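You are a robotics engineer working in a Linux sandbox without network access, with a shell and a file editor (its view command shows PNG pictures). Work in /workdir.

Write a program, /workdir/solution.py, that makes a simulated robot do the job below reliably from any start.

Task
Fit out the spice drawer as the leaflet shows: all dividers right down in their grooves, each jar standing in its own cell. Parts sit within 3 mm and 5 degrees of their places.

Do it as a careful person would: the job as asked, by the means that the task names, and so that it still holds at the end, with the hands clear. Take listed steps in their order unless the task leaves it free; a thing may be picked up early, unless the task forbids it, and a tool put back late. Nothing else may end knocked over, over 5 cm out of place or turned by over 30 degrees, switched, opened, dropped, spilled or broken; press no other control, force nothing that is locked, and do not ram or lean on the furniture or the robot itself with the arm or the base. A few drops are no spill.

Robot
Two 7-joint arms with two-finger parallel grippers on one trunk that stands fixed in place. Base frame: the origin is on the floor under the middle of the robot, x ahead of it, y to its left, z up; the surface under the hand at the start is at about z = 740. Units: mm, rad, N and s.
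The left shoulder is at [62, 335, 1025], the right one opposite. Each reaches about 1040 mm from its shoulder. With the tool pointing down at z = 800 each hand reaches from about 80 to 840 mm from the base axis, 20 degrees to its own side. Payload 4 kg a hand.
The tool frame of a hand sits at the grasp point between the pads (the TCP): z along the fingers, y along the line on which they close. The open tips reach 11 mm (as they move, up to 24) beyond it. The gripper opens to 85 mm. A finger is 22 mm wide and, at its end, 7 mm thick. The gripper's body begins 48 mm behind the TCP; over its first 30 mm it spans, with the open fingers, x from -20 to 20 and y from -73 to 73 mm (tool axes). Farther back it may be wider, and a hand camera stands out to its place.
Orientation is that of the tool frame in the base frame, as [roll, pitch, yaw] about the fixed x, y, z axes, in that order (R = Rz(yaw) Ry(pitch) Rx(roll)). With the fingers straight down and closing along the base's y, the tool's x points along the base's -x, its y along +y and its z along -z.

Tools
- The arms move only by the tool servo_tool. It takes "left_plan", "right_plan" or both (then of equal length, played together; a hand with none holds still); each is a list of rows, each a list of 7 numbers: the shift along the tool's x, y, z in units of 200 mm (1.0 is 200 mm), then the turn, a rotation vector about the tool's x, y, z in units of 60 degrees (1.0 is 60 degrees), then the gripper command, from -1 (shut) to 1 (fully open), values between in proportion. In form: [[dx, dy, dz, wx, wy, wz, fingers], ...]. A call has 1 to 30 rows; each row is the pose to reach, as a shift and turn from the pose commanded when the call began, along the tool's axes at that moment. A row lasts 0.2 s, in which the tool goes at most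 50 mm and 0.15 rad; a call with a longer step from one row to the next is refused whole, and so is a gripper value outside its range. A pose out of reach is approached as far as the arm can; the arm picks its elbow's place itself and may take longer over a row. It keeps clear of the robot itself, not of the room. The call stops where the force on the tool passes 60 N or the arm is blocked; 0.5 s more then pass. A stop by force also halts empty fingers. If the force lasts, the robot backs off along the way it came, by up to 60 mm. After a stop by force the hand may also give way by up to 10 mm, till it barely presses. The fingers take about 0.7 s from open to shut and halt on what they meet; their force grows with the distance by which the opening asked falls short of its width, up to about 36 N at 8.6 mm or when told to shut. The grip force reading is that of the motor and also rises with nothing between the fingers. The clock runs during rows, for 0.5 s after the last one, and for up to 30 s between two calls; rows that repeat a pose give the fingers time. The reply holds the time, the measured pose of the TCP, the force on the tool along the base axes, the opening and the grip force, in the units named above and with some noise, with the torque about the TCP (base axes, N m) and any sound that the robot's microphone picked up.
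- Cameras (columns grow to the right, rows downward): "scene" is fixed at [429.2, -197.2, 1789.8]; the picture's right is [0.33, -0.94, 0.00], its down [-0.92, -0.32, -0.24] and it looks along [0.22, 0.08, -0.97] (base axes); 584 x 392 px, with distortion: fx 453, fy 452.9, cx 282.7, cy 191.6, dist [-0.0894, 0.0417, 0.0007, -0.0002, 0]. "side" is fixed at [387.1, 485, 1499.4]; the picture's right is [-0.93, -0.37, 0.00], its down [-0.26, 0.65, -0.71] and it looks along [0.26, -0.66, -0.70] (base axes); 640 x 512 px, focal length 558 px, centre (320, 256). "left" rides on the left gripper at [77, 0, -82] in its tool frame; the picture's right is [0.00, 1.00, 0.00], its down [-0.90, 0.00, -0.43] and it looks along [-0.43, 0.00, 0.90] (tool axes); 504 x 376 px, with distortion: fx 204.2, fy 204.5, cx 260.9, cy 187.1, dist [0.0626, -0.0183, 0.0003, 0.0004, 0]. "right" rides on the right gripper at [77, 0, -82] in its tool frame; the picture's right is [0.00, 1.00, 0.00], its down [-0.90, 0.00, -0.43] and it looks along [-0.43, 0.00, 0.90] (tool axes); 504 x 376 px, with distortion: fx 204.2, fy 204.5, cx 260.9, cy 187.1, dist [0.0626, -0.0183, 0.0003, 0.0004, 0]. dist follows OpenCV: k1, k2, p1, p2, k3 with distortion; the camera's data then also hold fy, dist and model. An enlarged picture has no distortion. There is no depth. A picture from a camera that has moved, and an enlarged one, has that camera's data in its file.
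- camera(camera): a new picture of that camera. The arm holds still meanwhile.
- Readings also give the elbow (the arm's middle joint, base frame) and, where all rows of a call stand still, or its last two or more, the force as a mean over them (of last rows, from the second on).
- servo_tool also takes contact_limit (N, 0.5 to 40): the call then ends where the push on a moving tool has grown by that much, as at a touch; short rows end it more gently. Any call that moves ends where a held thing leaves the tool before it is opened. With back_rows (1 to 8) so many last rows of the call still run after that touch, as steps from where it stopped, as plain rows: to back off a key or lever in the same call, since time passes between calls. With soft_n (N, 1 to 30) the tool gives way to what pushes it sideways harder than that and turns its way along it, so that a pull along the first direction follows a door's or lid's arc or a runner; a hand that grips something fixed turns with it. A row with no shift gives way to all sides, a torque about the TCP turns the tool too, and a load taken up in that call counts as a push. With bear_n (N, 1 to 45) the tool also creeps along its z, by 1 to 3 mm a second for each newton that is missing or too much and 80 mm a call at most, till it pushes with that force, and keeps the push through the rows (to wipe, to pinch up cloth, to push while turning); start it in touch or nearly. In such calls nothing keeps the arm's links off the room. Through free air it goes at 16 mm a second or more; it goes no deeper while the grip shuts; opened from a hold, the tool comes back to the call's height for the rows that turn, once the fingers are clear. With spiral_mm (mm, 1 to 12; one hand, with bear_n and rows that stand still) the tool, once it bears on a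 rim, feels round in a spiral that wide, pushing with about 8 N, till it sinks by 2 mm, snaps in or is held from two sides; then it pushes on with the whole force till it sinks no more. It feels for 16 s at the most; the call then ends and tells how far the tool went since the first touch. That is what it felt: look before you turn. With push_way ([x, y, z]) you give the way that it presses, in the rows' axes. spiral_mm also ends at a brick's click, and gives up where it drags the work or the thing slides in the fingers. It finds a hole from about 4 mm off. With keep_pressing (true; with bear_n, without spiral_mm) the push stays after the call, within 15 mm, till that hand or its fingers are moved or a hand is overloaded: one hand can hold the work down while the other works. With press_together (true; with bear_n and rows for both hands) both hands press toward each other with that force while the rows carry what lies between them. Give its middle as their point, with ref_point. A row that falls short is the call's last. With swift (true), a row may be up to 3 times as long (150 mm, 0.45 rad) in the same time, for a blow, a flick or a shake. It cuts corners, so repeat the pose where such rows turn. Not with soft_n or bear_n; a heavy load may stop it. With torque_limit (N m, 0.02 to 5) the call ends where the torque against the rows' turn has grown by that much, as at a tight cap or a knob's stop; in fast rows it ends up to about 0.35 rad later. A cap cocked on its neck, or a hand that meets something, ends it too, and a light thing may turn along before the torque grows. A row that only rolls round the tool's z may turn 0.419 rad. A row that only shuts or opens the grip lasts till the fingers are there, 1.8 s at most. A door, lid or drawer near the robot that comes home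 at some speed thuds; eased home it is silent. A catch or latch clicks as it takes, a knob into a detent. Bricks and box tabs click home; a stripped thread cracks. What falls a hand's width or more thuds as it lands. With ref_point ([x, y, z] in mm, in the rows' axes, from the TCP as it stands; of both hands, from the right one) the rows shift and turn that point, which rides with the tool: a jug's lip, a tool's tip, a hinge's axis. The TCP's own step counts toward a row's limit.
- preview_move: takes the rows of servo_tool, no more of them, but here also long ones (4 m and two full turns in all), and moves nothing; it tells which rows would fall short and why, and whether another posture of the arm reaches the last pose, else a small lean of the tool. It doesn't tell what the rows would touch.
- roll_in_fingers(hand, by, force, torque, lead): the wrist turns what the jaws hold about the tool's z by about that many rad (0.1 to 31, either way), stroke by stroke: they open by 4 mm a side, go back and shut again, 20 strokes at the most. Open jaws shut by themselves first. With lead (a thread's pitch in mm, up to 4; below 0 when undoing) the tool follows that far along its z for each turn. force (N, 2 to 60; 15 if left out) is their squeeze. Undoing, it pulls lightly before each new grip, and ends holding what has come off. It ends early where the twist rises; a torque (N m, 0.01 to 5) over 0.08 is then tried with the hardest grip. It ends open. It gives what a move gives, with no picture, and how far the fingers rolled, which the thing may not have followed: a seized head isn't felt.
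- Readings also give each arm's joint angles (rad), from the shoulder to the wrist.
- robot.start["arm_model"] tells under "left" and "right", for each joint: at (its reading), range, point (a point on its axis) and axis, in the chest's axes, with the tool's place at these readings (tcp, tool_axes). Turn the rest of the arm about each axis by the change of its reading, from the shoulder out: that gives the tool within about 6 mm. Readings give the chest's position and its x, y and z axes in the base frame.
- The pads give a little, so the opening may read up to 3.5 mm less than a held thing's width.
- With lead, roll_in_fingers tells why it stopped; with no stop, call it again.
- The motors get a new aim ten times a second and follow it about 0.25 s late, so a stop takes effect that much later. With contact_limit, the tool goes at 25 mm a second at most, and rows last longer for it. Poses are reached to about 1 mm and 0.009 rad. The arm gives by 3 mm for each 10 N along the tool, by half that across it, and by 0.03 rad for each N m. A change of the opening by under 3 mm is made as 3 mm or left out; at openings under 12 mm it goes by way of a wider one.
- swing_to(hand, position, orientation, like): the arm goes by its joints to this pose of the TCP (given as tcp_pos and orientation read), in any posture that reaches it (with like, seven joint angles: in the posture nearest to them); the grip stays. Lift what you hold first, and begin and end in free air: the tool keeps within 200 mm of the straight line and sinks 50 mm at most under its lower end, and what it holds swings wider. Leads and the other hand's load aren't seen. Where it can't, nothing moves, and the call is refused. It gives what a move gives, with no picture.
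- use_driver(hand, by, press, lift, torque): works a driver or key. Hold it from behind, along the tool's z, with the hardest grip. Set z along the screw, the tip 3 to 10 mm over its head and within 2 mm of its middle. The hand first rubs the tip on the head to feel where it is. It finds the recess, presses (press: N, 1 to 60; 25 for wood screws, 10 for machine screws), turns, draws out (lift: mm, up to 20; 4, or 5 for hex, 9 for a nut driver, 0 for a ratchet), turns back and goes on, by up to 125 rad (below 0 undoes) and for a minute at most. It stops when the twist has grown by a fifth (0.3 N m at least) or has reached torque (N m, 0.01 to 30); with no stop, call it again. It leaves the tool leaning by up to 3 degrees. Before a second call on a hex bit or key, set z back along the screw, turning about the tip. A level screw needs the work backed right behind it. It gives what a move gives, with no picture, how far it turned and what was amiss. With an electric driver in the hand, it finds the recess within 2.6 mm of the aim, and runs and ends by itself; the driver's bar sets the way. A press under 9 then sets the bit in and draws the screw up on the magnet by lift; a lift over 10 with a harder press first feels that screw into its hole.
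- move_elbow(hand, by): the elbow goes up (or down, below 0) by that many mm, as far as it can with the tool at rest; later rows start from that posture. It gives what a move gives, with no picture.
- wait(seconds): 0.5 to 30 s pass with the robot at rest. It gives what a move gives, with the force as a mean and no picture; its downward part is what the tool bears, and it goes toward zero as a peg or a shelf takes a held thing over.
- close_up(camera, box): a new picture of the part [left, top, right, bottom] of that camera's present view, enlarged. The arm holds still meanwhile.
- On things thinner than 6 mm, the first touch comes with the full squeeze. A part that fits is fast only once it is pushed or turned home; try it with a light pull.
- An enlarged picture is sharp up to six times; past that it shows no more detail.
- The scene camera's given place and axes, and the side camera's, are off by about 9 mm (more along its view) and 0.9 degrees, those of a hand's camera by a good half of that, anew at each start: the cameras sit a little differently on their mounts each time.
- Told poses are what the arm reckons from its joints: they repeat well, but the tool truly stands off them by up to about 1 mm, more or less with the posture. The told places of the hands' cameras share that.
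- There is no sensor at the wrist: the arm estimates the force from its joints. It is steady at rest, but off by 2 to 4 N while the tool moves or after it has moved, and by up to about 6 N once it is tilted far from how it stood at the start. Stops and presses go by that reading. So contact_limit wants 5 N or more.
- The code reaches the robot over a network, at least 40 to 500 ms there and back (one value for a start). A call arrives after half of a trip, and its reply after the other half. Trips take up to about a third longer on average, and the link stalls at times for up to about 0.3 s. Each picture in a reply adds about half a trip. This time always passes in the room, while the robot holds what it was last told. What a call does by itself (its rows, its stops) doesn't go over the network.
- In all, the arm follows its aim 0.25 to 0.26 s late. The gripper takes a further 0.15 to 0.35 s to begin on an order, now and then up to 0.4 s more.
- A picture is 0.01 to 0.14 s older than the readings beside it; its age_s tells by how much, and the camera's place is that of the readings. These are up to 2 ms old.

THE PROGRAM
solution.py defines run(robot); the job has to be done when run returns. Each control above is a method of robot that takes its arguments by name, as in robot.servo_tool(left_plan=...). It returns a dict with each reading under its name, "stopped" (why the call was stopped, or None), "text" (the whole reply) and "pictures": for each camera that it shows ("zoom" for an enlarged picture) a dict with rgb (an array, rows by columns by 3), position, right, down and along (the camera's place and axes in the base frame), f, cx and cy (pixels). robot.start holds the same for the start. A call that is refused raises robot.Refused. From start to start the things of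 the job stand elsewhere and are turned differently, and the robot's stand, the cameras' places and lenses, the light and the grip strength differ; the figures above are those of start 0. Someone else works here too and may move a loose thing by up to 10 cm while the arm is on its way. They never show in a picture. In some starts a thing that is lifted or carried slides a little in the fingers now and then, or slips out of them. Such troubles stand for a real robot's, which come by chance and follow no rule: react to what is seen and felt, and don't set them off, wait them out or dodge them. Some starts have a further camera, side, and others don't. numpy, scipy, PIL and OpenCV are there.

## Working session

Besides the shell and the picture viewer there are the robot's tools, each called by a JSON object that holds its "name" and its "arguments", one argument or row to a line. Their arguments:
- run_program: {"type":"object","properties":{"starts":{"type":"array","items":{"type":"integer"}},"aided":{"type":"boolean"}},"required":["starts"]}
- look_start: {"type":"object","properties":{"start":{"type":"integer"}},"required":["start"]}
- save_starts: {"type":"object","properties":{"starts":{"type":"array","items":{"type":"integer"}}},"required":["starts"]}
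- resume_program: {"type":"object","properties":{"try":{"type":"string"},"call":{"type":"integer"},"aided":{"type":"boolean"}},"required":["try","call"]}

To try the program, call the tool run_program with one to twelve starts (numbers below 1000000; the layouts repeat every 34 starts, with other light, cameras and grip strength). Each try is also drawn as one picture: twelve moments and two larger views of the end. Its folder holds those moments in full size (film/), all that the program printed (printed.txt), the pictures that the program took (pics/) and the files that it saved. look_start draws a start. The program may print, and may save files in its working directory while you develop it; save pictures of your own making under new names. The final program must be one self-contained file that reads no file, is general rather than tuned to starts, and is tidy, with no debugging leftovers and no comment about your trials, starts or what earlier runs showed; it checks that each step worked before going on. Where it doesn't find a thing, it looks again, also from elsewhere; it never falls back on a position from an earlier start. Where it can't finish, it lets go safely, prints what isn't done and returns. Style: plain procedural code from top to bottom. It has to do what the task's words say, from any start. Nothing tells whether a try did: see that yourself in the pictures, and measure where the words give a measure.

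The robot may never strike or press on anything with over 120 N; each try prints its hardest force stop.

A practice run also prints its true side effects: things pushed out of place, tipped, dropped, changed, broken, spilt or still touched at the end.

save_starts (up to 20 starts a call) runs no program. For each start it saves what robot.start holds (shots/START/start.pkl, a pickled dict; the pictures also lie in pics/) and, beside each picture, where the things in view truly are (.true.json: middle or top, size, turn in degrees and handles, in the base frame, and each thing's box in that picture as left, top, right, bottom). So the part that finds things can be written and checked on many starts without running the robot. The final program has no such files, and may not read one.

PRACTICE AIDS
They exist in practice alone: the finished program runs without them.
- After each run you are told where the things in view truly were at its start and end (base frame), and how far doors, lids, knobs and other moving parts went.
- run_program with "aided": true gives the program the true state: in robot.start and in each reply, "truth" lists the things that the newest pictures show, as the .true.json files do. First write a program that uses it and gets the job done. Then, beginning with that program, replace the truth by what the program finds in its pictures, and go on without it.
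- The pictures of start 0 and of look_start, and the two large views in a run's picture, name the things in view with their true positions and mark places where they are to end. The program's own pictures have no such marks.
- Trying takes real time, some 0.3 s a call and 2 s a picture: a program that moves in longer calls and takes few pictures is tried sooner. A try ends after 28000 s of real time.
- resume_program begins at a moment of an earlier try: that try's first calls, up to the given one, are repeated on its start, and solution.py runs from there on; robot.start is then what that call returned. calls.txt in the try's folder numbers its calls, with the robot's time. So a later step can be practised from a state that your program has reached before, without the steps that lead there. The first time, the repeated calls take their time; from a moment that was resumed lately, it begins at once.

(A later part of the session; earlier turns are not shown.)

```bash
cd /workdir && cat src/a_head.py src/b_see.py
```

```text
"""Fits out the spice drawer: three long dividers, four short ones, then the four jars.

Poses are 4x4 matrices in the base frame (mm, rad). The drawer's frame lies on the mat under the
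middle of its inside, x to the right as seen from its front, y to its back. The frame of a divider
or jar lies in the middle of its top, with x along the divider.
"""
from functools import lru_cache
from itertools import product

import cv2
import numpy as np
from scipy.ndimage import gaussian_filter1d
from scipy.optimize import least_squares
from scipy.spatial.transform import Rotation

# The kit.
TABLE_Z, MAT_Z = 740.0, 754.0
PITCH = 54.0
HALF_U, HALF_V, WALL, WALL_TOP, FLOOR = 132.0, 105.0, 12.0, 76.0, 12.0
GROOVE, MOUTH = 6.8, 10.8
PANEL_HALF, PANEL_BACK, PANEL_FRONT, PANEL_TOP = 157.0, -117.0, -136.0, 92.0
LENGTH = {"long": 270.0, "short": 216.0}
SLOTS = {"long": (-81.0, -27.0, 27.0, 81.0), "short": (-54.0, 0.0, 54.0)}
THICK, DIVIDER_HEIGHT = 6.0, 56.0
JARS = ("chili", "mustard", "parsley", "pepper")
KINDS = (*LENGTH, *JARS)
JAR_RADIUS, JAR_HEIGHT = 22.0, 90.0
ENTRY = WALL_TOP - FLOOR  # a part is this far above its seat as it enters the drawer
MAX_SLIDE = 105.0  # slid farther toward the robot than this, the drawer tips over the edge of the mat
SEATED = 3.5  # a part that is seen this near to its place is in it
SURE = 0.75  # a part is found when this much of its outline shows
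LABEL = (-40.5, -67.0)
# Lowest and highest log(red / green), log(blue / green) and log(brightness) of each colour.
COLOURS = {"long": ((0.0, -0.55, 4.2), (0.33, -0.15, 6)), "short": ((0.2, -0.92, 3.1), (0.78, -0.1, 5.25)),
           "chili": ((0.7, -0.7, 3.5), (2, 0.2, 6)), "mustard": ((0, -4, 4.0), (0.55, -0.8, 6)),
           "parsley": ((-0.8, -1.3, 3.3), (-0.16, -0.4, 6)), "pepper": ((-0.02, -0.28, 2.5), (0.26, 0.06, 4.6)),
           "white": ((-0.15, -0.17, 4.6), (0.25, 0.15, 6))}
FLOOR_HUE = np.exp([0.15, 0, -0.29])

# The robot.
HANDS = ("left", "right")
SIDE, OTHER = {"left": 1, "right": -1}, {"left": "right", "right": "left"}
SHOULDER = {"left": np.array([62.0, 335.0, 1025.0]), "right": np.array([62.0, -335.0, 1025.0])}
UPPER_ARM, FOREARM, WRIST_TO_TCP = 420.8, 314.4, 309.5
WRIST_NEAREST, WRIST_REACH, WRIST_BEND, MAX_HEADING = 285.0, 714.0, 1.95, 1.95
EASY_POSTURE = [-0.4, 0.3, 0.2, 1.6, 0.0, 1.4, 0.0]
OPEN = 85.0
PICK_PLAY, HANDOVER_PLAY = 11.0, 16.0  # the jaws go round a part this much wider than it is
SQUEEZE = 6.5  # and are then told to shut to this much less than its width
PUSH_GAP, PUSH_GIVE = 7.0, 5.0  # the fingers come down this far from a wall, and yield so much as they push it
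MAX_TWIST = 0.55  # how far askew the jaws may come onto a divider that leans
GRAZE = 2.0  # the fingertips may be aimed this near to the mat and the drawer's floor
CLEAR_Z = MAT_Z + FLOOR + JAR_HEIGHT + 28  # whatever is carried passes above this height
JAR_LIFT = 40.0  # but a jar first goes over the mat at this height, clear of the racks' holders
MAX_SETBACKS = 6  # in a row, with no further part fitted


class Setback(Exception):
    """A step has not worked."""


# ---------------------------------------------------------------- geometry

def nudge(six):
    """The pose, or stack of poses, for a shift and a rotation vector."""
    six = np.array(six, float)
    pose = np.tile(np.eye(4), (*six.shape[:-1], 1, 1))
    turn = Rotation.from_rotvec(six[..., 3:].reshape(-1, 3)).as_matrix()
    pose[..., :3, :3], pose[..., :3, 3] = turn.reshape(*six.shape[:-1], 3, 3), six[..., :3]
    return pose


def frame(position=(0, 0, 0), turn=(0, 0, 0)):
    return nudge([*position, *turn])


def upright(x, y, z, yaw=0.0):
    return frame((x, y, z), (0, 0, yaw))


def grid(*values):
    """The poses for all combinations of these values of the six freedoms."""
    return nudge(np.stack(np.meshgrid(*values), -1).reshape(-1, 6))


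def combined(*stacks):
    """The products of one pose from each of these stacks, for all choices."""
    poses = np.eye(4)[None]
    for stack in stacks:
        poses = (poses[:, None] @ np.reshape(stack, (-1, 4, 4))).reshape(-1, 4, 4)
    return poses


def spread(limit, step):
    return step * np.arange(-int(limit / step), int(limit / step) + 1)


def inverse(pose):
    return np.linalg.inv(pose)


def apply(pose, points):
    moved = np.atleast_2d(points) @ pose[..., :3, :3].swapaxes(-1, -2) + pose[..., None, :3, 3]
    return moved if np.ndim(points) > 1 else moved[..., 0, :]


def turn_of(pose):
    return Rotation.from_matrix(pose[:3, :3]).as_rotvec()


def yaw_of(pose):
    return np.arctan2(pose[..., 1, 0], pose[..., 0, 0])


def wrap(angle, period=2 * np.pi):
    return (angle + period / 2) % period - period / 2


def raised(pose, by):
    return frame((0, 0, by)) @ pose


def at_height(pose, z):
    return raised(pose, z - pose[2, 3])


def gap_between(a, b):
    """Distance and angle between two poses."""
    return np.linalg.norm(a[:3, 3] - b[:3, 3]), np.linalg.norm(turn_of(inverse(a) @ b))


def hand_pose(position, heading, lean, cant=0.0):
    """Fingers down, the camera on the side of `heading`, the wrist leaning away from that side and canted."""
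    pose = frame(position)
    pose[:3, :3] = Rotation.from_euler("xyz", (np.pi + cant, -lean, heading)).as_matrix()
    return pose


def angles_of(pose):
    """Heading, lean and cant of a hand."""
    return np.array([yaw_of(pose), np.arcsin(np.clip(pose[2, 0], -1, 1)), np.arctan2(-pose[2, 1], -pose[2, 2])])


# ---------------------------------------------------------------- shapes

def height_of(kind):
    return JAR_HEIGHT if kind in JARS else DIVIDER_HEIGHT


def width_in(kind, grip):
    """How wide a part is between the fingers, for the tool's pose in its frame or its pose in the tool's."""
    if kind in JARS:
        return 2 * JAR_RADIUS
    square = abs(grip[1, 1])
    return THICK if square > 0.7 else THICK * square + DIVIDER_HEIGHT * np.sqrt(1 - square ** 2)


def middle_of(kind, pose):
    return pose[..., :3, 3] - height_of(kind) / 2 * pose[..., :3, 2]


def upside_down(kind):
    return frame((0, 0, -height_of(kind)), (np.pi, 0, 0))


def places_of(kind):
    """Where the leaflet puts parts of this kind, in the drawer's frame."""
    top = FLOOR + height_of(kind)
    if kind == "long":
        return [upright(0, PITCH * k, top) for k in (1, 0, -1)]
    if kind == "short":
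        return [upright(PITCH * k, 0, top, np.pi / 2) for k in (-1.5, -0.5, 0.5, 1.5)]
    return [upright(PITCH * (JARS.index(kind) - 2), 1.5 * PITCH, top)]


def box(pose, low, high, is_round=False):
    return pose, np.array(low, float), np.array(high, float), is_round


def drawer_boxes(pose):
    u, v = HALF_U + WALL, HALF_V + WALL
    return [box(pose, (HALF_U, -v, 0), (u, v, WALL_TOP)), box(pose, (-u, -v, 0), (-HALF_U, v, WALL_TOP)),
            box(pose, (-u, HALF_V, 0), (u, v, WALL_TOP)), box(pose, (-u, -v, 0), (u, -HALF_V, WALL_TOP)),
            box(pose, (-PANEL_HALF, PANEL_FRONT, 0), (PANEL_HALF, PANEL_BACK, PANEL_TOP)),
            box(pose, (-u, -v, 0), (u, v, FLOOR - GRAZE))]


def ground_boxes(middle):
    """The table, and as much of the mat as is sure to lie around the drawer."""
    return [box(np.eye(4), (-3000, -3000, 0), (3000, 3000, TABLE_Z - 2)),
            box(upright(*middle[:2], 0), (-100, -340, 0), (100, 340, MAT_Z - 2))]


def part_box(kind, pose):
    x, y = (JAR_RADIUS, JAR_RADIUS) if kind in JARS else (LENGTH[kind] / 2, THICK / 2)
    return box(pose, (-x, -y, -height_of(kind)), (x, y, 0), kind in JARS)


def holder_boxes(stands):
    """The low blocks between which the dividers stand at first."""
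    return [box(pose, (x - 9, -12, -DIVIDER_HEIGHT), (x + 9, 12, 14 - DIVIDER_HEIGHT))
            for kind, pose in stands if kind in LENGTH for x in (-82, 82)]


def lowest_of(kind, pose):
    """The height of a part's lowest point."""
    if kind in JARS:
        upness = np.abs(pose[..., 2, 2]).clip(0, 1)
        return middle_of(kind, pose)[..., 2] - JAR_HEIGHT / 2 * upness - JAR_RADIUS * np.sqrt(1 - upness ** 2)
    return middle_of(kind, pose)[..., 2] - np.abs(pose[..., 2, :3]) @ (LENGTH[kind], THICK, DIVIDER_HEIGHT) / 2


def body_points(kind):
    """Points on the middle plane of a divider, or on the axis of a jar."""
    if kind in JARS:
        return np.array([(0, 0, z) for z in range(-75, -10, 15)], float)
    return np.array(list(product(np.linspace(-0.45, 0.45, 19) * LENGTH[kind], [0], (-3, -28, -53))))


def tip_depth(opening):
    """How far the finger tips reach beyond the TCP."""
    return np.sqrt(57.15 ** 2 - (opening / 2 - 5.7) ** 2) - 32.8


def gripper_boxes(pose, opening):
    tip, y = tip_depth(opening), opening / 2
    boxes = [box(pose, (-21, -74, -130), (21, 74, -50)), box(pose, (-42, -42, -340), (42, 42, -80))]
    for side in (-1, 1):
        for x, inner, outer, back, front in ((12.5, y - 1, y + 14, tip - 40, tip + 2),
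                                             (21, min(y - 3, 8), y + 42, -60, tip - 37)):
            low, high = sorted((side * inner, side * outer))
            boxes.append(box(pose, (-x, low, back), (x, high, front)))
    return boxes


@lru_cache
def gripper_points(opening):
    """Points on the outline of the gripper and its camera, in the tool frame."""
    tip, y = tip_depth(opening), opening / 2
    rings = np.array([(11, y, tip), (11, y + 7, tip), (10, y + 13, tip - 7), (10, y + 13, tip - 22),
                      (12, y + 14, tip - 37), (14, y + 29, tip - 45), (14, y + 32, tip - 51),
                      (14, 0.6 * y + 45, -50), (14, 0.2 * y + 62, -64), (38, 38, -85), (42, 42, -130), (42, 42, -200)])
    rings = [*rings, *(rings[1:] + rings[:-1]) / 2, (20, y + 12, tip - 42), (20, 30, -50)]
    points = [(a * x, b * y, z) for x, y, z in rings for a in (-1, 0, 1) for b in (-1, 1)]
    return np.array(points + list(product((-60, 65, 98), (-18, 18), [-72])))


def distances(points, boxes):
    """Every point's distance from the nearest of the boxes; below 0 inside one."""
    nearest = np.full(points.shape[:-1], np.inf)
    for pose, low, high, is_round in boxes:
        local = (points - pose[:3, 3]) @ pose[:3, :3]
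        gaps = np.maximum(low - local, local - high)
        if is_round:
            gaps[..., 0], gaps[..., 1] = np.hypot(local[..., 0], local[..., 1]) - high[0], -high[0]
        nearest = np.minimum(nearest, np.linalg.norm(np.maximum(gaps, 0), axis=-1) + np.minimum(gaps.max(-1), 0))
    return nearest


def clearance(poses, points, boxes):
    """For a pose, or each of a stack, how far the points that it carries stay from the boxes."""
    return distances(apply(poses, points), boxes).min(-1)


def line(start, end, faces=((0, 0, 1), (0, 0, 1)), bright=(0, 0, 0), spacing=5.0):
    """Samples of a straight edge: rows of point, direction, way to the brighter side, and the two faces' normals."""
    start, end = np.array(start, float), np.array(end, float)
    length = np.linalg.norm(end - start)
    count = max(1, round(length / spacing))
    return [(start + (end - start) * (k + 0.5) / count, (end - start) / length, bright, *faces)
            for k in range(count)]


def patch(xs, ys, zs, normal):
    """Samples of a surface, in rows like those of an edge but with no direction."""
    return [(point, (0, 0, 0), (0, 0, 0), normal, normal) for point in product(xs, ys, zs)]


def moved_edges(pose, edges):
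    edges = edges @ pose[:3, :3].T
    edges[:, 0] += pose[:3, 3]
    return edges


def divider_edges(kind):
    """All edges of a divider and of its slots, and its surfaces."""
    half, rows, (x, y, z) = LENGTH[kind] / 2, [], np.eye(3)
    slots_up = 1 if kind == "long" else -1
    for up in (1, -1):
        level = (up - 1) * DIVIDER_HEIGHT / 2 * z
        mouths = [slot + side * MOUTH / 2 for slot in SLOTS[kind] for side in (-1, 1) if up == slots_up]
        ends = sorted([-half, half] + mouths)
        for start, end in zip(ends[::2], ends[1::2]):
            for side, at in ((-1, start), (1, end)):
                rim = level + side * THICK / 2 * y
                rows += line(rim + (start + 2) * x, rim + (end - 2) * x, (up * z, side * y), spacing=7)
                rows += line(level + at * x - y, level + at * x + y, (up * z, up * z), spacing=0.7)
    for face, side in product((-1, 1), (-1, 1)):
        middle = face * THICK / 2 * y - DIVIDER_HEIGHT / 2 * z
        corner = middle + side * half * x
        rows += line(corner - 25 * z, corner + 25 * z, (face * y, side * x), spacing=4)
        for slot in SLOTS[kind]:
            flank = middle + (slot + side * GROOVE / 2) * x
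            rows += line(flank + slots_up * 4 * z, flank + slots_up * 24 * z, (face * y, face * y), spacing=7)
    solid = [at for at in np.linspace(5 - half, half - 5, 21) if np.abs(np.subtract(SLOTS[kind], at)).min() > 8]
    for side in (-1, 1):
        rows += patch(solid, [side * THICK / 2], [-14, -42], side * y)
        rows += patch(solid, [0], [(side - 1) * DIVIDER_HEIGHT / 2], side * z)
    return np.array(rows, float)


def jar_edges():
    """The rims, label, flanks and surfaces of a jar, as they show to a camera on the side of its x."""
    rows, (x, _, z) = [], np.eye(3)
    for angle in np.radians(np.arange(0, 360, 10)):
        out = np.array([np.cos(angle), np.sin(angle), 0])
        for radius, level, face, bright in ((21.2, 0, z, 0 * z), (21, 2 - JAR_HEIGHT, -z, 0 * z),
                                            (JAR_RADIUS, LABEL[0], out, -z), (JAR_RADIUS, LABEL[1], out, z)):
            rows.append((radius * out + level * z, np.cross(z, out), bright, face, out))
    for side in (-1, 1):
        flank = JAR_RADIUS * np.array([0.1, side * 0.99, 0])
        rows += line(flank - 3 * z, flank - (JAR_HEIGHT - 5) * z, [x / 4] * 2, spacing=5)
        rows += patch((-11, 0, 11), (-11, 0, 11), [(side - 1) * JAR_HEIGHT / 2], side * z)
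    rows += patch([19], (-11, 0, 11), (-8, -20, -32, -76), x / 3)
    return np.array(rows, float)


@lru_cache
def part_edges(kind):
    return jar_edges() if kind in JARS else divider_edges(kind)


def drawer_edges(fitted):
    """Rims, front panel and empty grooves of the drawer, and the tops of the dividers that are fitted in it."""
    rows, taken = [], [place[:2, 3] for kind, place in fitted if kind not in JARS]
    for across, along, half, cells in ((0, 1, HALF_U, 4), (1, 0, HALF_V, 5)):
        out, side_way, up = np.eye(3)[[across, along, 2]]
        for side in (-1, 1):
            face, end = side * half * out, (cells * PITCH / 2 - 4) * side_way
            if across == 0 or side == 1:
                rim = face + side * WALL * out + WALL_TOP * up
                rows += line(rim - end, rim + end, bright=-side * out)
            for k in np.arange(cells) - (cells - 1) / 2:
                middle = face + k * PITCH * side_way + WALL_TOP * up
                rows += line(middle - 19 * side_way, middle + 19 * side_way, bright=side * out)
            for k in np.arange(cells - 1) - (cells - 2) / 2:
                empty = all(np.linalg.norm(k * PITCH * side_way[:2] - xy) > 1 for xy in taken)
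< truncated lines 348-370 >
...   """An undistorted picture with its camera's pose as told and as corrected; `hands` are boxes that hide things."""
    left, _, right = np.linalg.svd(np.array([picture["right"], picture["down"], picture["along"]]).T)
    told = frame(picture["position"])
    told[:3, :3] = left @ right
    image, size = picture["rgb"] * np.float32(gains), picture["rgb"].shape[1::-1]
    f, centre = np.array([picture["f"], picture.get("fy", picture["f"])]), np.array([picture["cx"], picture["cy"]]) - 0.5
    inside = np.pad(np.ones((size[1] - 8, size[0] - 8), np.uint8), 4)
    if picture.get("dist") is not None:
        lens = np.array([[f[0], 0, centre[0]], [0, f[1], centre[1]], [0, 0, 1]])
        maps = cv2.initUndistortRectifyMap(lens, np.array(picture["dist"], float), None, lens, size, cv2.CV_32FC1)
        image = cv2.remap(image, *maps, cv2.INTER_CUBIC, borderMode=cv2.BORDER_REPLICATE)
        inside &= cv2.remap(inside, *maps, cv2.INTER_NEAREST)
    return {"told": told, "pose": told @ mount, "image": image, "inside": inside > 0, "f": f, "centre": centre,
            "hands": list(hands)}


def project(view, points):
    """Pixels of base-frame points; those that are not in front of the camera land far outside."""
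    local = (points - view["pose"][:3, 3]) @ view["pose"][:3, :3]
    pixels = local[..., :2] / np.maximum(local[..., 2:], 1e-3) * view["f"] + view["centre"]
    return np.where(local[..., 2:] > 10, np.clip(pixels, -9999, 9999), -9999)


def pixel_index(view, pixels):
    rows, columns = view["inside"].shape
    return (np.clip(pixels[..., 1] + 0.5, 0, rows - 1).astype(int),
            np.clip(pixels[..., 0] + 0.5, 0, columns - 1).astype(int))


def colours_at(view, pixels):
    flat = pixels.reshape(len(pixels), -1, 2).astype(np.float32)
    colours = cv2.remap(view["image"], flat, None, cv2.INTER_LINEAR, borderMode=cv2.BORDER_REPLICATE)
    return colours.reshape(*pixels.shape[:-1], 3)


def in_sight(view, points, boxes=()):
    """Which points lie inside the picture with neither a hand nor one of the boxes before them."""
    seen = view["inside"][pixel_index(view, project(view, points))]
    for pose, low, high, _ in [*boxes, *view["hands"]]:
        to_box = inverse(pose)
        start = apply(to_box, points)
        way = apply(to_box, view["pose"][:3, 3]) - start + 1e-9
        first, second = (low + 0.3 - start) / way, (high - 0.3 - start) / way
        enter, leave = np.minimum(first, second).max(1), np.maximum(first, second).min(1)
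        seen &= (leave <= np.maximum(enter, 0)) | (enter >= 1)
    return seen


def model_of(kind):
    return {"edges": part_edges(kind), "colour": kind, "round": kind in JARS, "least": 0.1, "boxes": []}


def drawer_model(fitted):
    return {"edges": drawer_edges(fitted), "colour": "white", "round": False, "least": 0.3,
            "boxes": drawer_boxes(np.eye(4)) + [part_box(kind, place) for kind, place in fitted]}


def colour_mask(view, colour):
    if colour not in view:
        red, green, blue = np.log(np.maximum(cv2.GaussianBlur(view["image"], (0, 0), 0.7), 0) + 2).transpose(2, 0, 1)
        hue = np.dstack([red - green, blue - green, np.maximum(red, green)])
        view[colour] = cv2.inRange(hue, *COLOURS[colour]) > 0
    return view[colour]


def facing(view, model, poses):
    """The camera's place in a model's frame, the spin that turns a round model to it, and which edges face it."""
    eye = ((view["pose"][:3, 3] - poses[:, :3, 3])[:, None] @ poses[:, :3, :3])[:, 0]
    spin = np.tile(np.eye(4), (len(poses), 1, 1))
    if model["round"]:
        away = np.hypot(eye[:, 0], eye[:, 1]) + 1e-9
        spin[:, 0, 0], spin[:, 1, 0] = eye[:, :2].T / away
        spin[:, 1, 1], spin[:, 0, 1] = spin[:, 0, 0], -spin[:, 1, 0]
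        eye = np.stack([away, 0 * away, eye[:, 2]], 1)
    point, _, _, one, other = model["edges"].transpose(1, 0, 2)
    height = np.maximum(eye @ one.T - (point * one).sum(1), eye @ other.T - (point * other).sum(1))
    return spin, height > 0.1 * np.linalg.norm(eye, axis=1, keepdims=True)


def edge_distances(view):
    """For each of eight directions, every pixel's distance from the nearest edge of that direction."""
    if "distances" not in view:
        smooth = 50 * np.log(cv2.GaussianBlur(np.maximum(view["image"], 0), (0, 0), 1.0) + 60)
        dx, dy = cv2.Sobel(smooth, -1, 1, 0), cv2.Sobel(smooth, -1, 0, 1)
        strongest = np.hypot(dx, dy).argmax(2)[..., None]
        dx, dy = (np.take_along_axis(d, strongest, 2)[..., 0] for d in (dx, dy))
        edges = cv2.Canny((16 * dx).astype(np.int16), (16 * dy).astype(np.int16), 80, 140, L2gradient=True) > 0
        angle = np.arctan2(dx, -dy)
        masks = [edges & (np.abs(wrap(angle - k * np.pi / 8, np.pi)) < 0.33) for k in range(8)]
        view["distances"] = np.array([cv2.distanceTransform((~mask).astype(np.uint8), cv2.DIST_L2, 3)
                                      for mask in masks])
    return view["distances"]


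def score_poses(views, model, poses, tolerance):
    """For each pose, how well the pictures have the model's colour, and edges within `tolerance` mm of its edges."""
    total, count = np.zeros((len(poses), 2)), np.zeros((len(poses), 2))
    point, direction = model["edges"][:, :2].transpose(1, 2, 0).astype(np.float32)
    is_edge = direction.any(0)
    sorts = np.stack([is_edge, ~is_edge], 1).astype(np.float32)
    for view in views:
        to_camera = inverse(view["pose"])
        reach = max(1.5, tolerance * view["f"][0] / max(np.median(apply(to_camera, poses[:, :3, 3])[:, 2]), 80))
        near = np.clip(1 - edge_distances(view) / reach, 0, 1)
        colour = cv2.dilate(colour_mask(view, model["colour"]).astype(np.float32), np.ones((int(reach) | 1,) * 2))
        near = np.array([layer - 0.5 * cv2.blur(layer, (int(4 * reach + 9),) * 2) for layer in near] + [colour])
        for first in range(0, len(poses), 4000):
            some = slice(first, first + 4000)
            spin, seen = facing(view, model, poses[some])
            local = (to_camera @ poses[some] @ spin).astype(np.float32)
            where, way = local[:, :3, :3] @ point + local[:, :3, 3:], local[:, :3, :3] @ direction
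            ray = where[:, :2] / np.maximum(where[:, 2:], 1)
            way = way[:, :2] - ray * way[:, 2:]
            layer = np.where(is_edge, np.rint(np.arctan2(way[:, 1], way[:, 0]) * (8 / np.pi)).astype(int) % 8, 8)
            row, column = pixel_index(view, ray.transpose(0, 2, 1) * view["f"] + view["centre"])
            inside = view["inside"][row, column]
            total[some] += (near[layer, row, column] * (seen & inside)) @ sorts
            count[some] += (seen * (0.5 + 0.5 * inside)) @ sorts
    return total / (count + 1) @ (1, 0.6)


def thinned(model, samples):
    return {**model, "edges": model["edges"][np.unique(np.linspace(0, len(model["edges"]) - 1, samples).astype(int))]}


def best_apart(model, poses, scores, count, apart):
    """Up to `count` of the best poses, none within `apart` mm of a better one."""
    order, chosen = np.argsort(-scores)[:10000], []
    marks = poses[order, :3] @ np.array([[0, 0, 0, 1], [0, 0, -50, 1], [0 if model["round"] else 80, 0, 0, 1]]).T
    while len(order) and len(chosen) < count:
        chosen.append(order[0])
        left = np.square(marks - marks[0]).sum(1).max(1) > apart ** 2
        order, marks = order[left], marks[left]
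    return poses[chosen]


def search(views, model, poses, wander, tolerance, keep=6):
    """The best matches near the poses. Ever fewer are kept and improved by ever smaller steps, at first of `wander`."""
    rough, dice = thinned(model, 100), np.random.default_rng(0)
    scores = score_poses(views, rough, poses, tolerance)
    for scale, count in ((0.7, 40), (0.5, 25), (0.4, 15), (0.3, 8), (0.2, 5), (0.2, 3), (0.12, 2), (0.08, 2)):
        poses = best_apart(model, poses, scores, keep * count, 1.2 * tolerance)
        steps = dice.normal(size=(max(25, 200 // count), 6)) * wander * scale
        steps *= dice.random(steps.shape) < 0.6
        tried = poses[:, None] @ nudge(np.r_[np.zeros((1, 6)), steps])
        scores = score_poses(views, rough if count > 8 else model, tried.reshape(-1, 4, 4), tolerance * scale)
        scores = scores.reshape(len(poses), -1)
        poses, scores = tried[np.arange(len(poses)), scores.argmax(1)], scores.max(1)
    return best_apart(model, poses, scores, keep, 3)


def visible_samples(view, pose, model, boxes):
    """The model's samples that a view shows: those of its edges, and the points of its surfaces."""
    spin, seen = facing(view, model, pose[None])
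    rows = moved_edges(spin[0], model["edges"][seen[0]])
    boxes = [*boxes, *((pose @ place, *shape) for place, *shape in model["boxes"])]
    rows = rows[in_sight(view, apply(pose, rows[:, 0]), boxes)]
    return rows[rows[:, 1].any(1)], rows[~rows[:, 1].any(1), 0]


def credit(views, model, pose, boxes):
    """From 1, for a pose at which enough of the model shows and has its colour, down toward 0."""
    shown, hits = 0, []
    for view in views:
        edges, points = visible_samples(view, pose, model, boxes)
        shown += len(edges) / len(model["edges"]) / len(views)
        hits += list(colour_mask(view, model["colour"])[pixel_index(view, project(view, apply(pose, points)))])
    return min(1, 0.2 + (sum(hits) + 1) / (len(hits) + 1)) * min(1, shown / model["least"])


def match_edges(view, pose, model, boxes, reach):
    """Looks up to `reach` pixels across each visible edge sample for a step in colour.

    Returns the samples, the steps' pixels, the search directions, and which steps were found.
    """
    edges = visible_samples(view, pose, model, boxes)[0]
    if not len(edges):
        return edges, np.zeros((0, 2)), np.zeros((0, 2)), np.zeros(0, bool)
    point, direction, bright = moved_edges(pose, edges).transpose(1, 0, 2)[:3]
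    pixel = project(view, point)
    along = project(view, point + direction) - pixel
    along /= np.linalg.norm(along, axis=1, keepdims=True) + 1e-9
    across = np.stack([-along[:, 1], along[:, 0]], 1)
    steps = np.arange(-reach - 2, reach + 2.01, 0.25)
    strips = (pixel[:, None, None] + steps[:, None, None] * across[:, None, None]
              + np.arange(-1.5, 2)[:, None] * along[:, None, None])
    slope = 4 * gaussian_filter1d(colours_at(view, strips).mean(2), 2.5, axis=1, order=1)
    sign = np.sign(((project(view, point + bright) - pixel) * across).sum(1))[:, None]
    strength = np.where(sign == 0, np.linalg.norm(slope, axis=2), np.maximum(sign * slope.sum(2), 0) / 1.7)
    peak = (strength >= np.roll(strength, 1, 1)) & (strength > np.roll(strength, -1, 1)) & (np.abs(steps) <= reach)
    merit = peak * (strength > 2.5) * np.sqrt(strength) * np.exp(-(steps / reach) ** 2)
    best, row = np.clip(merit.argmax(1), 1, len(steps) - 2), np.arange(len(edges))
    before, top, after = (strength[row, best + k] for k in (-1, 0, 1))
    shift = steps[best] + 0.125 * (before - after) / np.minimum(before - 2 * top + after, -1e-6)
    return edges, pixel + np.clip(shift, -reach, reach)[:, None] * across, across, merit.max(1) > 0


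def edge_misses(view, pose, matches):
    edges, pixels, across, found = matches
    return ((project(view, apply(pose, edges[found, 0])) - pixels[found]) * across[found]).sum(1)


def fit_pose(views, model, guess, slack, boxes=(), reaches=(4, 3, 2, 2)):
    """Moves a model from `guess` onto the pictures' edges; `slack` is how far each of its six freedoms may be off.

    Returns the pose and the share of the visible edge samples that then agree.
    """
    slack, change = np.array(slack, float), np.zeros(6)

    def misses(x):
        pose = guess @ nudge(x * slack)
        return np.concatenate([edge_misses(view, pose, found) for view, found in zip(views, matches)])

    for reach in reaches:
        matches = [match_edges(view, guess @ nudge(change * slack), model, boxes, reach) for view in views]
        if sum(found[3].sum() for found in matches) < 15:
            return guess, 0.0
        for _ in range(3):
            miss = misses(change)
            slope = np.stack([(misses(change + 0.01 * axis) - miss) / 0.01 for axis in np.eye(6)], 1)
            weight = 4 * min(1, 100 / len(miss)) / (1 + (3 * miss / reach) ** 2)
            change -= np.linalg.solve(slope.T * weight @ slope + np.eye(6), slope.T * weight @ miss + change)
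    agreeing = (np.abs(misses(change)) < 0.9).sum()
    return guess @ nudge(change * slack), agreeing / sum(len(found[3]) for found in matches)


def fits_among(views, model, poses, slack, boxes=()):
    """The fits from these first guesses, as (pose, merit), the best first. Wrong colours take from the merit."""
    fits = [fit_pose(views, model, pose, slack, boxes) for pose in poses]
    fits = [(pose, share * credit(views, model, pose, boxes)) for pose, share in fits]
    return sorted(fits, key=lambda fit: -fit[1])


def certainty(views, model, pose, boxes):
    """How sure it is that a divider is at a pose: its ends and slots have to show there as well as its long edges."""
    shown, agreeing = np.zeros(3), np.zeros(3)
    for view in views:
        edges, _, _, found = matches = match_edges(view, pose, model, boxes, 2)
        shown += np.abs(edges[:, 1]).sum(0)
        agreeing += np.abs(edges[found, 1][np.abs(edge_misses(view, pose, matches)) < 0.9]).sum(0)
    in_view = min(1, shown.sum() / (0.3 * len(views) * len(model["edges"])))
    return (agreeing / (shown + 1)) @ (0.5, 0, 0.5) * in_view * credit(views, model, pose, boxes)


def solve_mount(views, poses, drawer):
    """The camera's offset on its mount, and the drawer's pose, that suit its poses in all views together.

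    Also returns how far the views then disagree, in units of the arm's own inaccuracy.
    """
    slack = np.array([[4, 4, 6, 0.006, 0.006, 0.006], [50, 50, 0.5, 0.0005, 0.0005, 0.3]])
    drawer, rim = at_height(drawer, MAT_Z), frame((0, 0, WALL_TOP))

    def misses(x):
        mount, shift = nudge(x.reshape(2, 6) * slack)
        seen = [view["told"] @ mount @ inverse(view["pose"]) @ pose @ rim for view, pose in zip(views, poses)]
        errors = inverse(np.array(seen)) @ drawer @ shift @ rim
        return np.concatenate([np.r_[error[:3, 3] / 0.6, turn_of(error) / 0.0015] for error in errors] + [x])

    x = least_squares(misses, np.zeros(12), loss="soft_l1", f_scale=1.5).x
    mount, shift = nudge(x.reshape(2, 6) * slack)
    return mount, drawer @ shift, np.percentile(np.abs(misses(x)), 80)


def colour_gains(views, poses):
    """Gains for red, green and blue that take out a camera's colour cast, from views of the empty drawer's floor."""
    floor = np.array(list(product(spread(50, 25), spread(50, 25), [FLOOR])))
    colours = np.concatenate([colours_at(view, project(view, apply(pose, floor))) for view, pose in zip(views, poses)])
    colours = colours[(colours.max(1) < 250) & (colours.min(1) > 40)]
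    return FLOOR_HUE / np.median(colours / colours[:, 1:2], 0) if len(colours) > 20 else np.ones(3)
```

```bash
cd /workdir && sed -n 340,364p src/a_head.py; sed -n 1,8p src/b_see.py; cat src/c_move.py
```

```text
            if across == 0 or side == 1:
                rim = face + side * WALL * out + WALL_TOP * up
                rows += line(rim - end, rim + end, bright=-side * out)
            for k in np.arange(cells) - (cells - 1) / 2:
                middle = face + k * PITCH * side_way + WALL_TOP * up
                rows += line(middle - 19 * side_way, middle + 19 * side_way, bright=side * out)
            for k in np.arange(cells - 1) - (cells - 2) / 2:
                empty = all(np.linalg.norm(k * PITCH * side_way[:2] - xy) > 1 for xy in taken)
                for flank in (-1, 1) if empty else ():
                    foot = face + (k * PITCH + flank * GROOVE / 2) * side_way
                    rows += line(foot + 25 * up, foot + (WALL_TOP - 7) * up, [-side * out] * 2, flank * side_way)
    rows += line((-150, PANEL_BACK, PANEL_TOP), (150, PANEL_BACK, PANEL_TOP), bright=(0, -1, 0), spacing=7)
    rows += line((-150, PANEL_FRONT, PANEL_TOP), (150, PANEL_FRONT, PANEL_TOP), spacing=7)
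    for side in (-1, 1):
        rows += line((side * PANEL_HALF, PANEL_FRONT + 3, PANEL_TOP), (side * PANEL_HALF, PANEL_BACK - 3, PANEL_TOP),
                     bright=(-side, 0, 0), spacing=3)
    rows += patch(range(-108, 109, 12), [(PANEL_BACK + PANEL_FRONT) / 2], [PANEL_TOP], (0, 0, 1))
    edges = [np.array(rows, float)]
    for kind, place in fitted:
        if kind not in JARS:
            top = divider_edges(kind)
            top = top[(top[:, 0, 2] == 0) & (top[:, 1, 0] == 1)][::3]
            top[:, 2] = -top[:, 4] * (kind == "long")
            edges.append(moved_edges(place, top))
    return np.concatenate(edges)


# ---------------------------------------------------------------- pictures

def make_view(picture, mount=np.eye(4), gains=(1, 1, 1), hands=()):
    """An undistorted picture with its camera's pose as told and as corrected; `hands` are boxes that hide things."""
    left, _, right = np.linalg.svd(np.array([picture["right"], picture["down"], picture["along"]]).T)
    told = frame(picture["position"])


# ---------------------------------------------------------------- moving

def told_pose(job, hand):
    pose = frame(job["now"][hand + "_tcp_pos"])
    pose[:3, :3] = Rotation.from_euler("xyz", job["now"][hand + "_orientation"]).as_matrix()
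    return pose


def width_of(job, hand):
    return job["now"][hand + "_gripper_width"]


def play(job, hand, poses, **options):
    """One call of servo_tool through these poses. Returns why it stopped, or None."""
    rows = []
    for pose in poses:
        step = inverse(job["aim"][hand]) @ pose
        row = [*step[:3, 3] / 200, *turn_of(step) / (np.pi / 3), 2 * job["jaws"][hand] / OPEN - 1]
        rows.append([float(value) for value in row])
    job["now"] = job["robot"].servo_tool(**{hand + "_plan": rows}, **options)
    distance, angle = gap_between(told_pose(job, hand), poses[-1])
    astray = distance > 20 or angle > 0.1 or "out of reach" in job["now"]["text"]
    stopped = job["now"]["stopped"] or ("the arm fell short" if astray else None)
    job["aim"][hand] = told_pose(job, hand) if stopped else poses[-1]
    dbg_move(job, hand, poses, options)  #DBG
    return stopped


def try_move(job, hand, *targets, step=35.0, **options):
    """Moves straight from target to target, `step` mm a row. Returns why it stopped early, or None."""
    poses = [job["aim"][hand]]
    for target in targets:
        start = poses[-1]
        distance, angle = gap_between(start, target)
        turn, count = turn_of(inverse(start) @ target), int(max(distance / step, angle / 0.12)) + 1
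        for share in np.arange(1, count + 1) / count:
            poses.append(frame(share * (target[:3, 3] - start[:3, 3])) @ start @ frame(turn=share * turn))
    for first in range(1, len(poses), 28):
        stopped = play(job, hand, poses[first:first + 28], **options)
        if stopped:
            return stopped
    return None


def move(job, hand, *targets, **options):
    stopped = try_move(job, hand, *targets, **options)
    if stopped:
        raise Setback(f"the {hand} hand did not get through its move ({stopped})")


def set_jaws(job, hand, opening):
    job["jaws"][hand] = opening
    play(job, hand, [job["aim"][hand]] * 3)


def settle(job, hand, target, points=((0, 0, 0),)):
    """Goes to a pose close by, in free air, and takes out what the arm misses it by at these points of the tool."""
    for _ in range(4):
        move(job, hand, target, step=10, contact_limit=15)
        if (np.abs(apply(inverse(target) @ told_pose(job, hand), points) - points) < (1.3, 0.7, 1.8)).all():
            break
        job["aim"][hand] = told_pose(job, hand)


def wrist_of(pose):
    return pose[..., :3, 3] - WRIST_TO_TCP * pose[..., :3, 2]


def wrist_distance(hand, pose):
    return np.linalg.norm(wrist_of(pose) - SHOULDER[hand], axis=-1)


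def reachable(hand, pose):
    """Whether the arm gets to a pose, or to each of a stack, with its elbow up and its fingers pointing down."""
    wrist, span = wrist_of(pose) - SHOULDER[hand], wrist_distance(hand, pose)
    out = np.hypot(wrist[..., 0], wrist[..., 1])
    sag = np.arccos(np.clip((span ** 2 + FOREARM ** 2 - UPPER_ARM ** 2) / (2 * span * FOREARM), -1, 1))
    slope = np.arctan2(wrist[..., 2], out) - sag
    bend = np.cos(slope) * (wrist[..., :2] * pose[..., :2, 2]).sum(-1) / out + np.sin(slope) * pose[..., 2, 2]
    return ((np.abs(yaw_of(pose)) < MAX_HEADING) & (span < WRIST_REACH) & (out > 250)
            & (bend > np.cos(WRIST_BEND)) & (pose[..., 2, 2] < -0.5))


def backed_off(tool, by):
    """The pose from which the fingers come onto a part: as straight above it as the slant of their pads allows."""
    way = np.array([0, 0, 1]) - tool[2, 1] * tool[:3, 1]
    return frame(by * way / np.linalg.norm(way)) @ tool


def within_reach(hand, pose):
    """The pose, moved level toward the shoulder or away from it as far as the arm needs."""
    for _ in range(100):
        span = wrist_distance(hand, pose)
        if WRIST_NEAREST <= span <= WRIST_REACH:
            break
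        way = (wrist_of(pose) - SHOULDER[hand]) * (1, 1, 0)
        pose = frame((4 if span < WRIST_NEAREST else -4) * way / np.linalg.norm(way)) @ pose
    return pose


def way_to(job, hand, target, by_way_of=()):
    """Poses that lead up, over and down to the target, with the hand and what it holds clear of the kit.

    The heading never passes the robot's own side, where the last wrist joint has its stop.
    """
    start, path = [job["aim"][hand], *by_way_of][-1], list(by_way_of)
    count = 2 + int(np.abs(angles_of(target) - angles_of(start)).max() / 0.3 + gap_between(start, target)[0] / 200)
    for position, angles in zip(np.linspace(start[:3, 3], target[:3, 3], count),
                                np.linspace(angles_of(start), angles_of(target), count)):
        pose = hand_pose(position, *angles)
        lowest = apply(pose, gripper_points(OPEN))[:, 2].min()
        if job["holder"] == hand:
            lowest = min(lowest, lowest_of(job["held"][0], pose @ job["held"][1]))
        path.append(within_reach(hand, raised(pose, max(0, CLEAR_Z - lowest))))
    return [*path, target]


def parking_pose(hand):
    """Out at the hand's own side, out of the other's way and of the scene camera's view."""
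    return hand_pose((400, SIDE[hand] * 620, 1050), SIDE[hand] * 0.3, 0.1)


def is_twisted(job, hand):
    joints = np.array(job["now"][hand + "_joint angles"])
    return (np.abs(joints[[0, 2, 4]]).max() > 1.9 or joints[[1, 3, 5]].min() < 0.05
            or abs(yaw_of(job["aim"][hand])) > MAX_HEADING + 0.5)


def unwind(job, hand):
    """Swings an arm from high up to its parking place, into a posture in which its joints are far from their stops."""
    here, pose = job["aim"][hand], parking_pose(hand)
    x, y, z = here[:3, 3]
    away = (min(0, 500 - x), SIDE[hand] * max(0, 200 - SIDE[hand] * y), max(0, 1020 - z))
    if np.linalg.norm(away) > 30:
        try_move(job, hand, *way_to(job, hand, within_reach(hand, frame(away) @ here)))
    try:
        job["now"] = job["robot"].swing_to(hand=hand, position=pose[:3, 3].tolist(), like=EASY_POSTURE,
                                           orientation=Rotation.from_matrix(pose[:3, :3]).as_euler("xyz").tolist())
    except job["robot"].Refused:
        dbg("SWING REFUSED")  #DBG
        return
    job["aim"][hand] = told_pose(job, hand)
    dbg_move(job, hand, [pose], {"contact_limit": "swing"})  #DBG


def go_empty(job, hand, target):
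    """Takes an empty hand to a pose, by way of its parking place if the arm has to be unwound."""
    distance, angle = gap_between(job["aim"][hand], target)
    if distance < 25 and angle < 0.1:
        return
    job["jaws"][hand] = OPEN
    if is_twisted(job, hand) or try_move(job, hand, *way_to(job, hand, target)):
        unwind(job, hand)
        move(job, hand, *way_to(job, hand, target))


def park(job, hand):
    go_empty(job, hand, parking_pose(hand))


def viewing_pose(hand, point, heading, lean, distance, dip=0.3):
    """A pose in which the hand's camera has the point `dip` rad from the tool's z toward the fingers."""
    pose = hand_pose((0, 0, 0), heading, lean)
    target = apply(pose, np.array([77 - distance * np.sin(dip), 0, -82 + distance * np.cos(dip)]))
    return within_reach(hand, frame(point - target) @ pose)


def watch(job, hand):
    """Stands a hand off at its own side, from where its camera looks slantwise at what is held over the drawer."""
    heading = -SIDE[hand] + np.clip(wrap(yaw_of(job["drawer"]), np.pi / 2), -0.15, 0.15)
    go_empty(job, hand, viewing_pose(hand, apply(job["drawer"], (0, 0, WALL_TOP + 20)), heading, 0.85, 560, 0.0))
```

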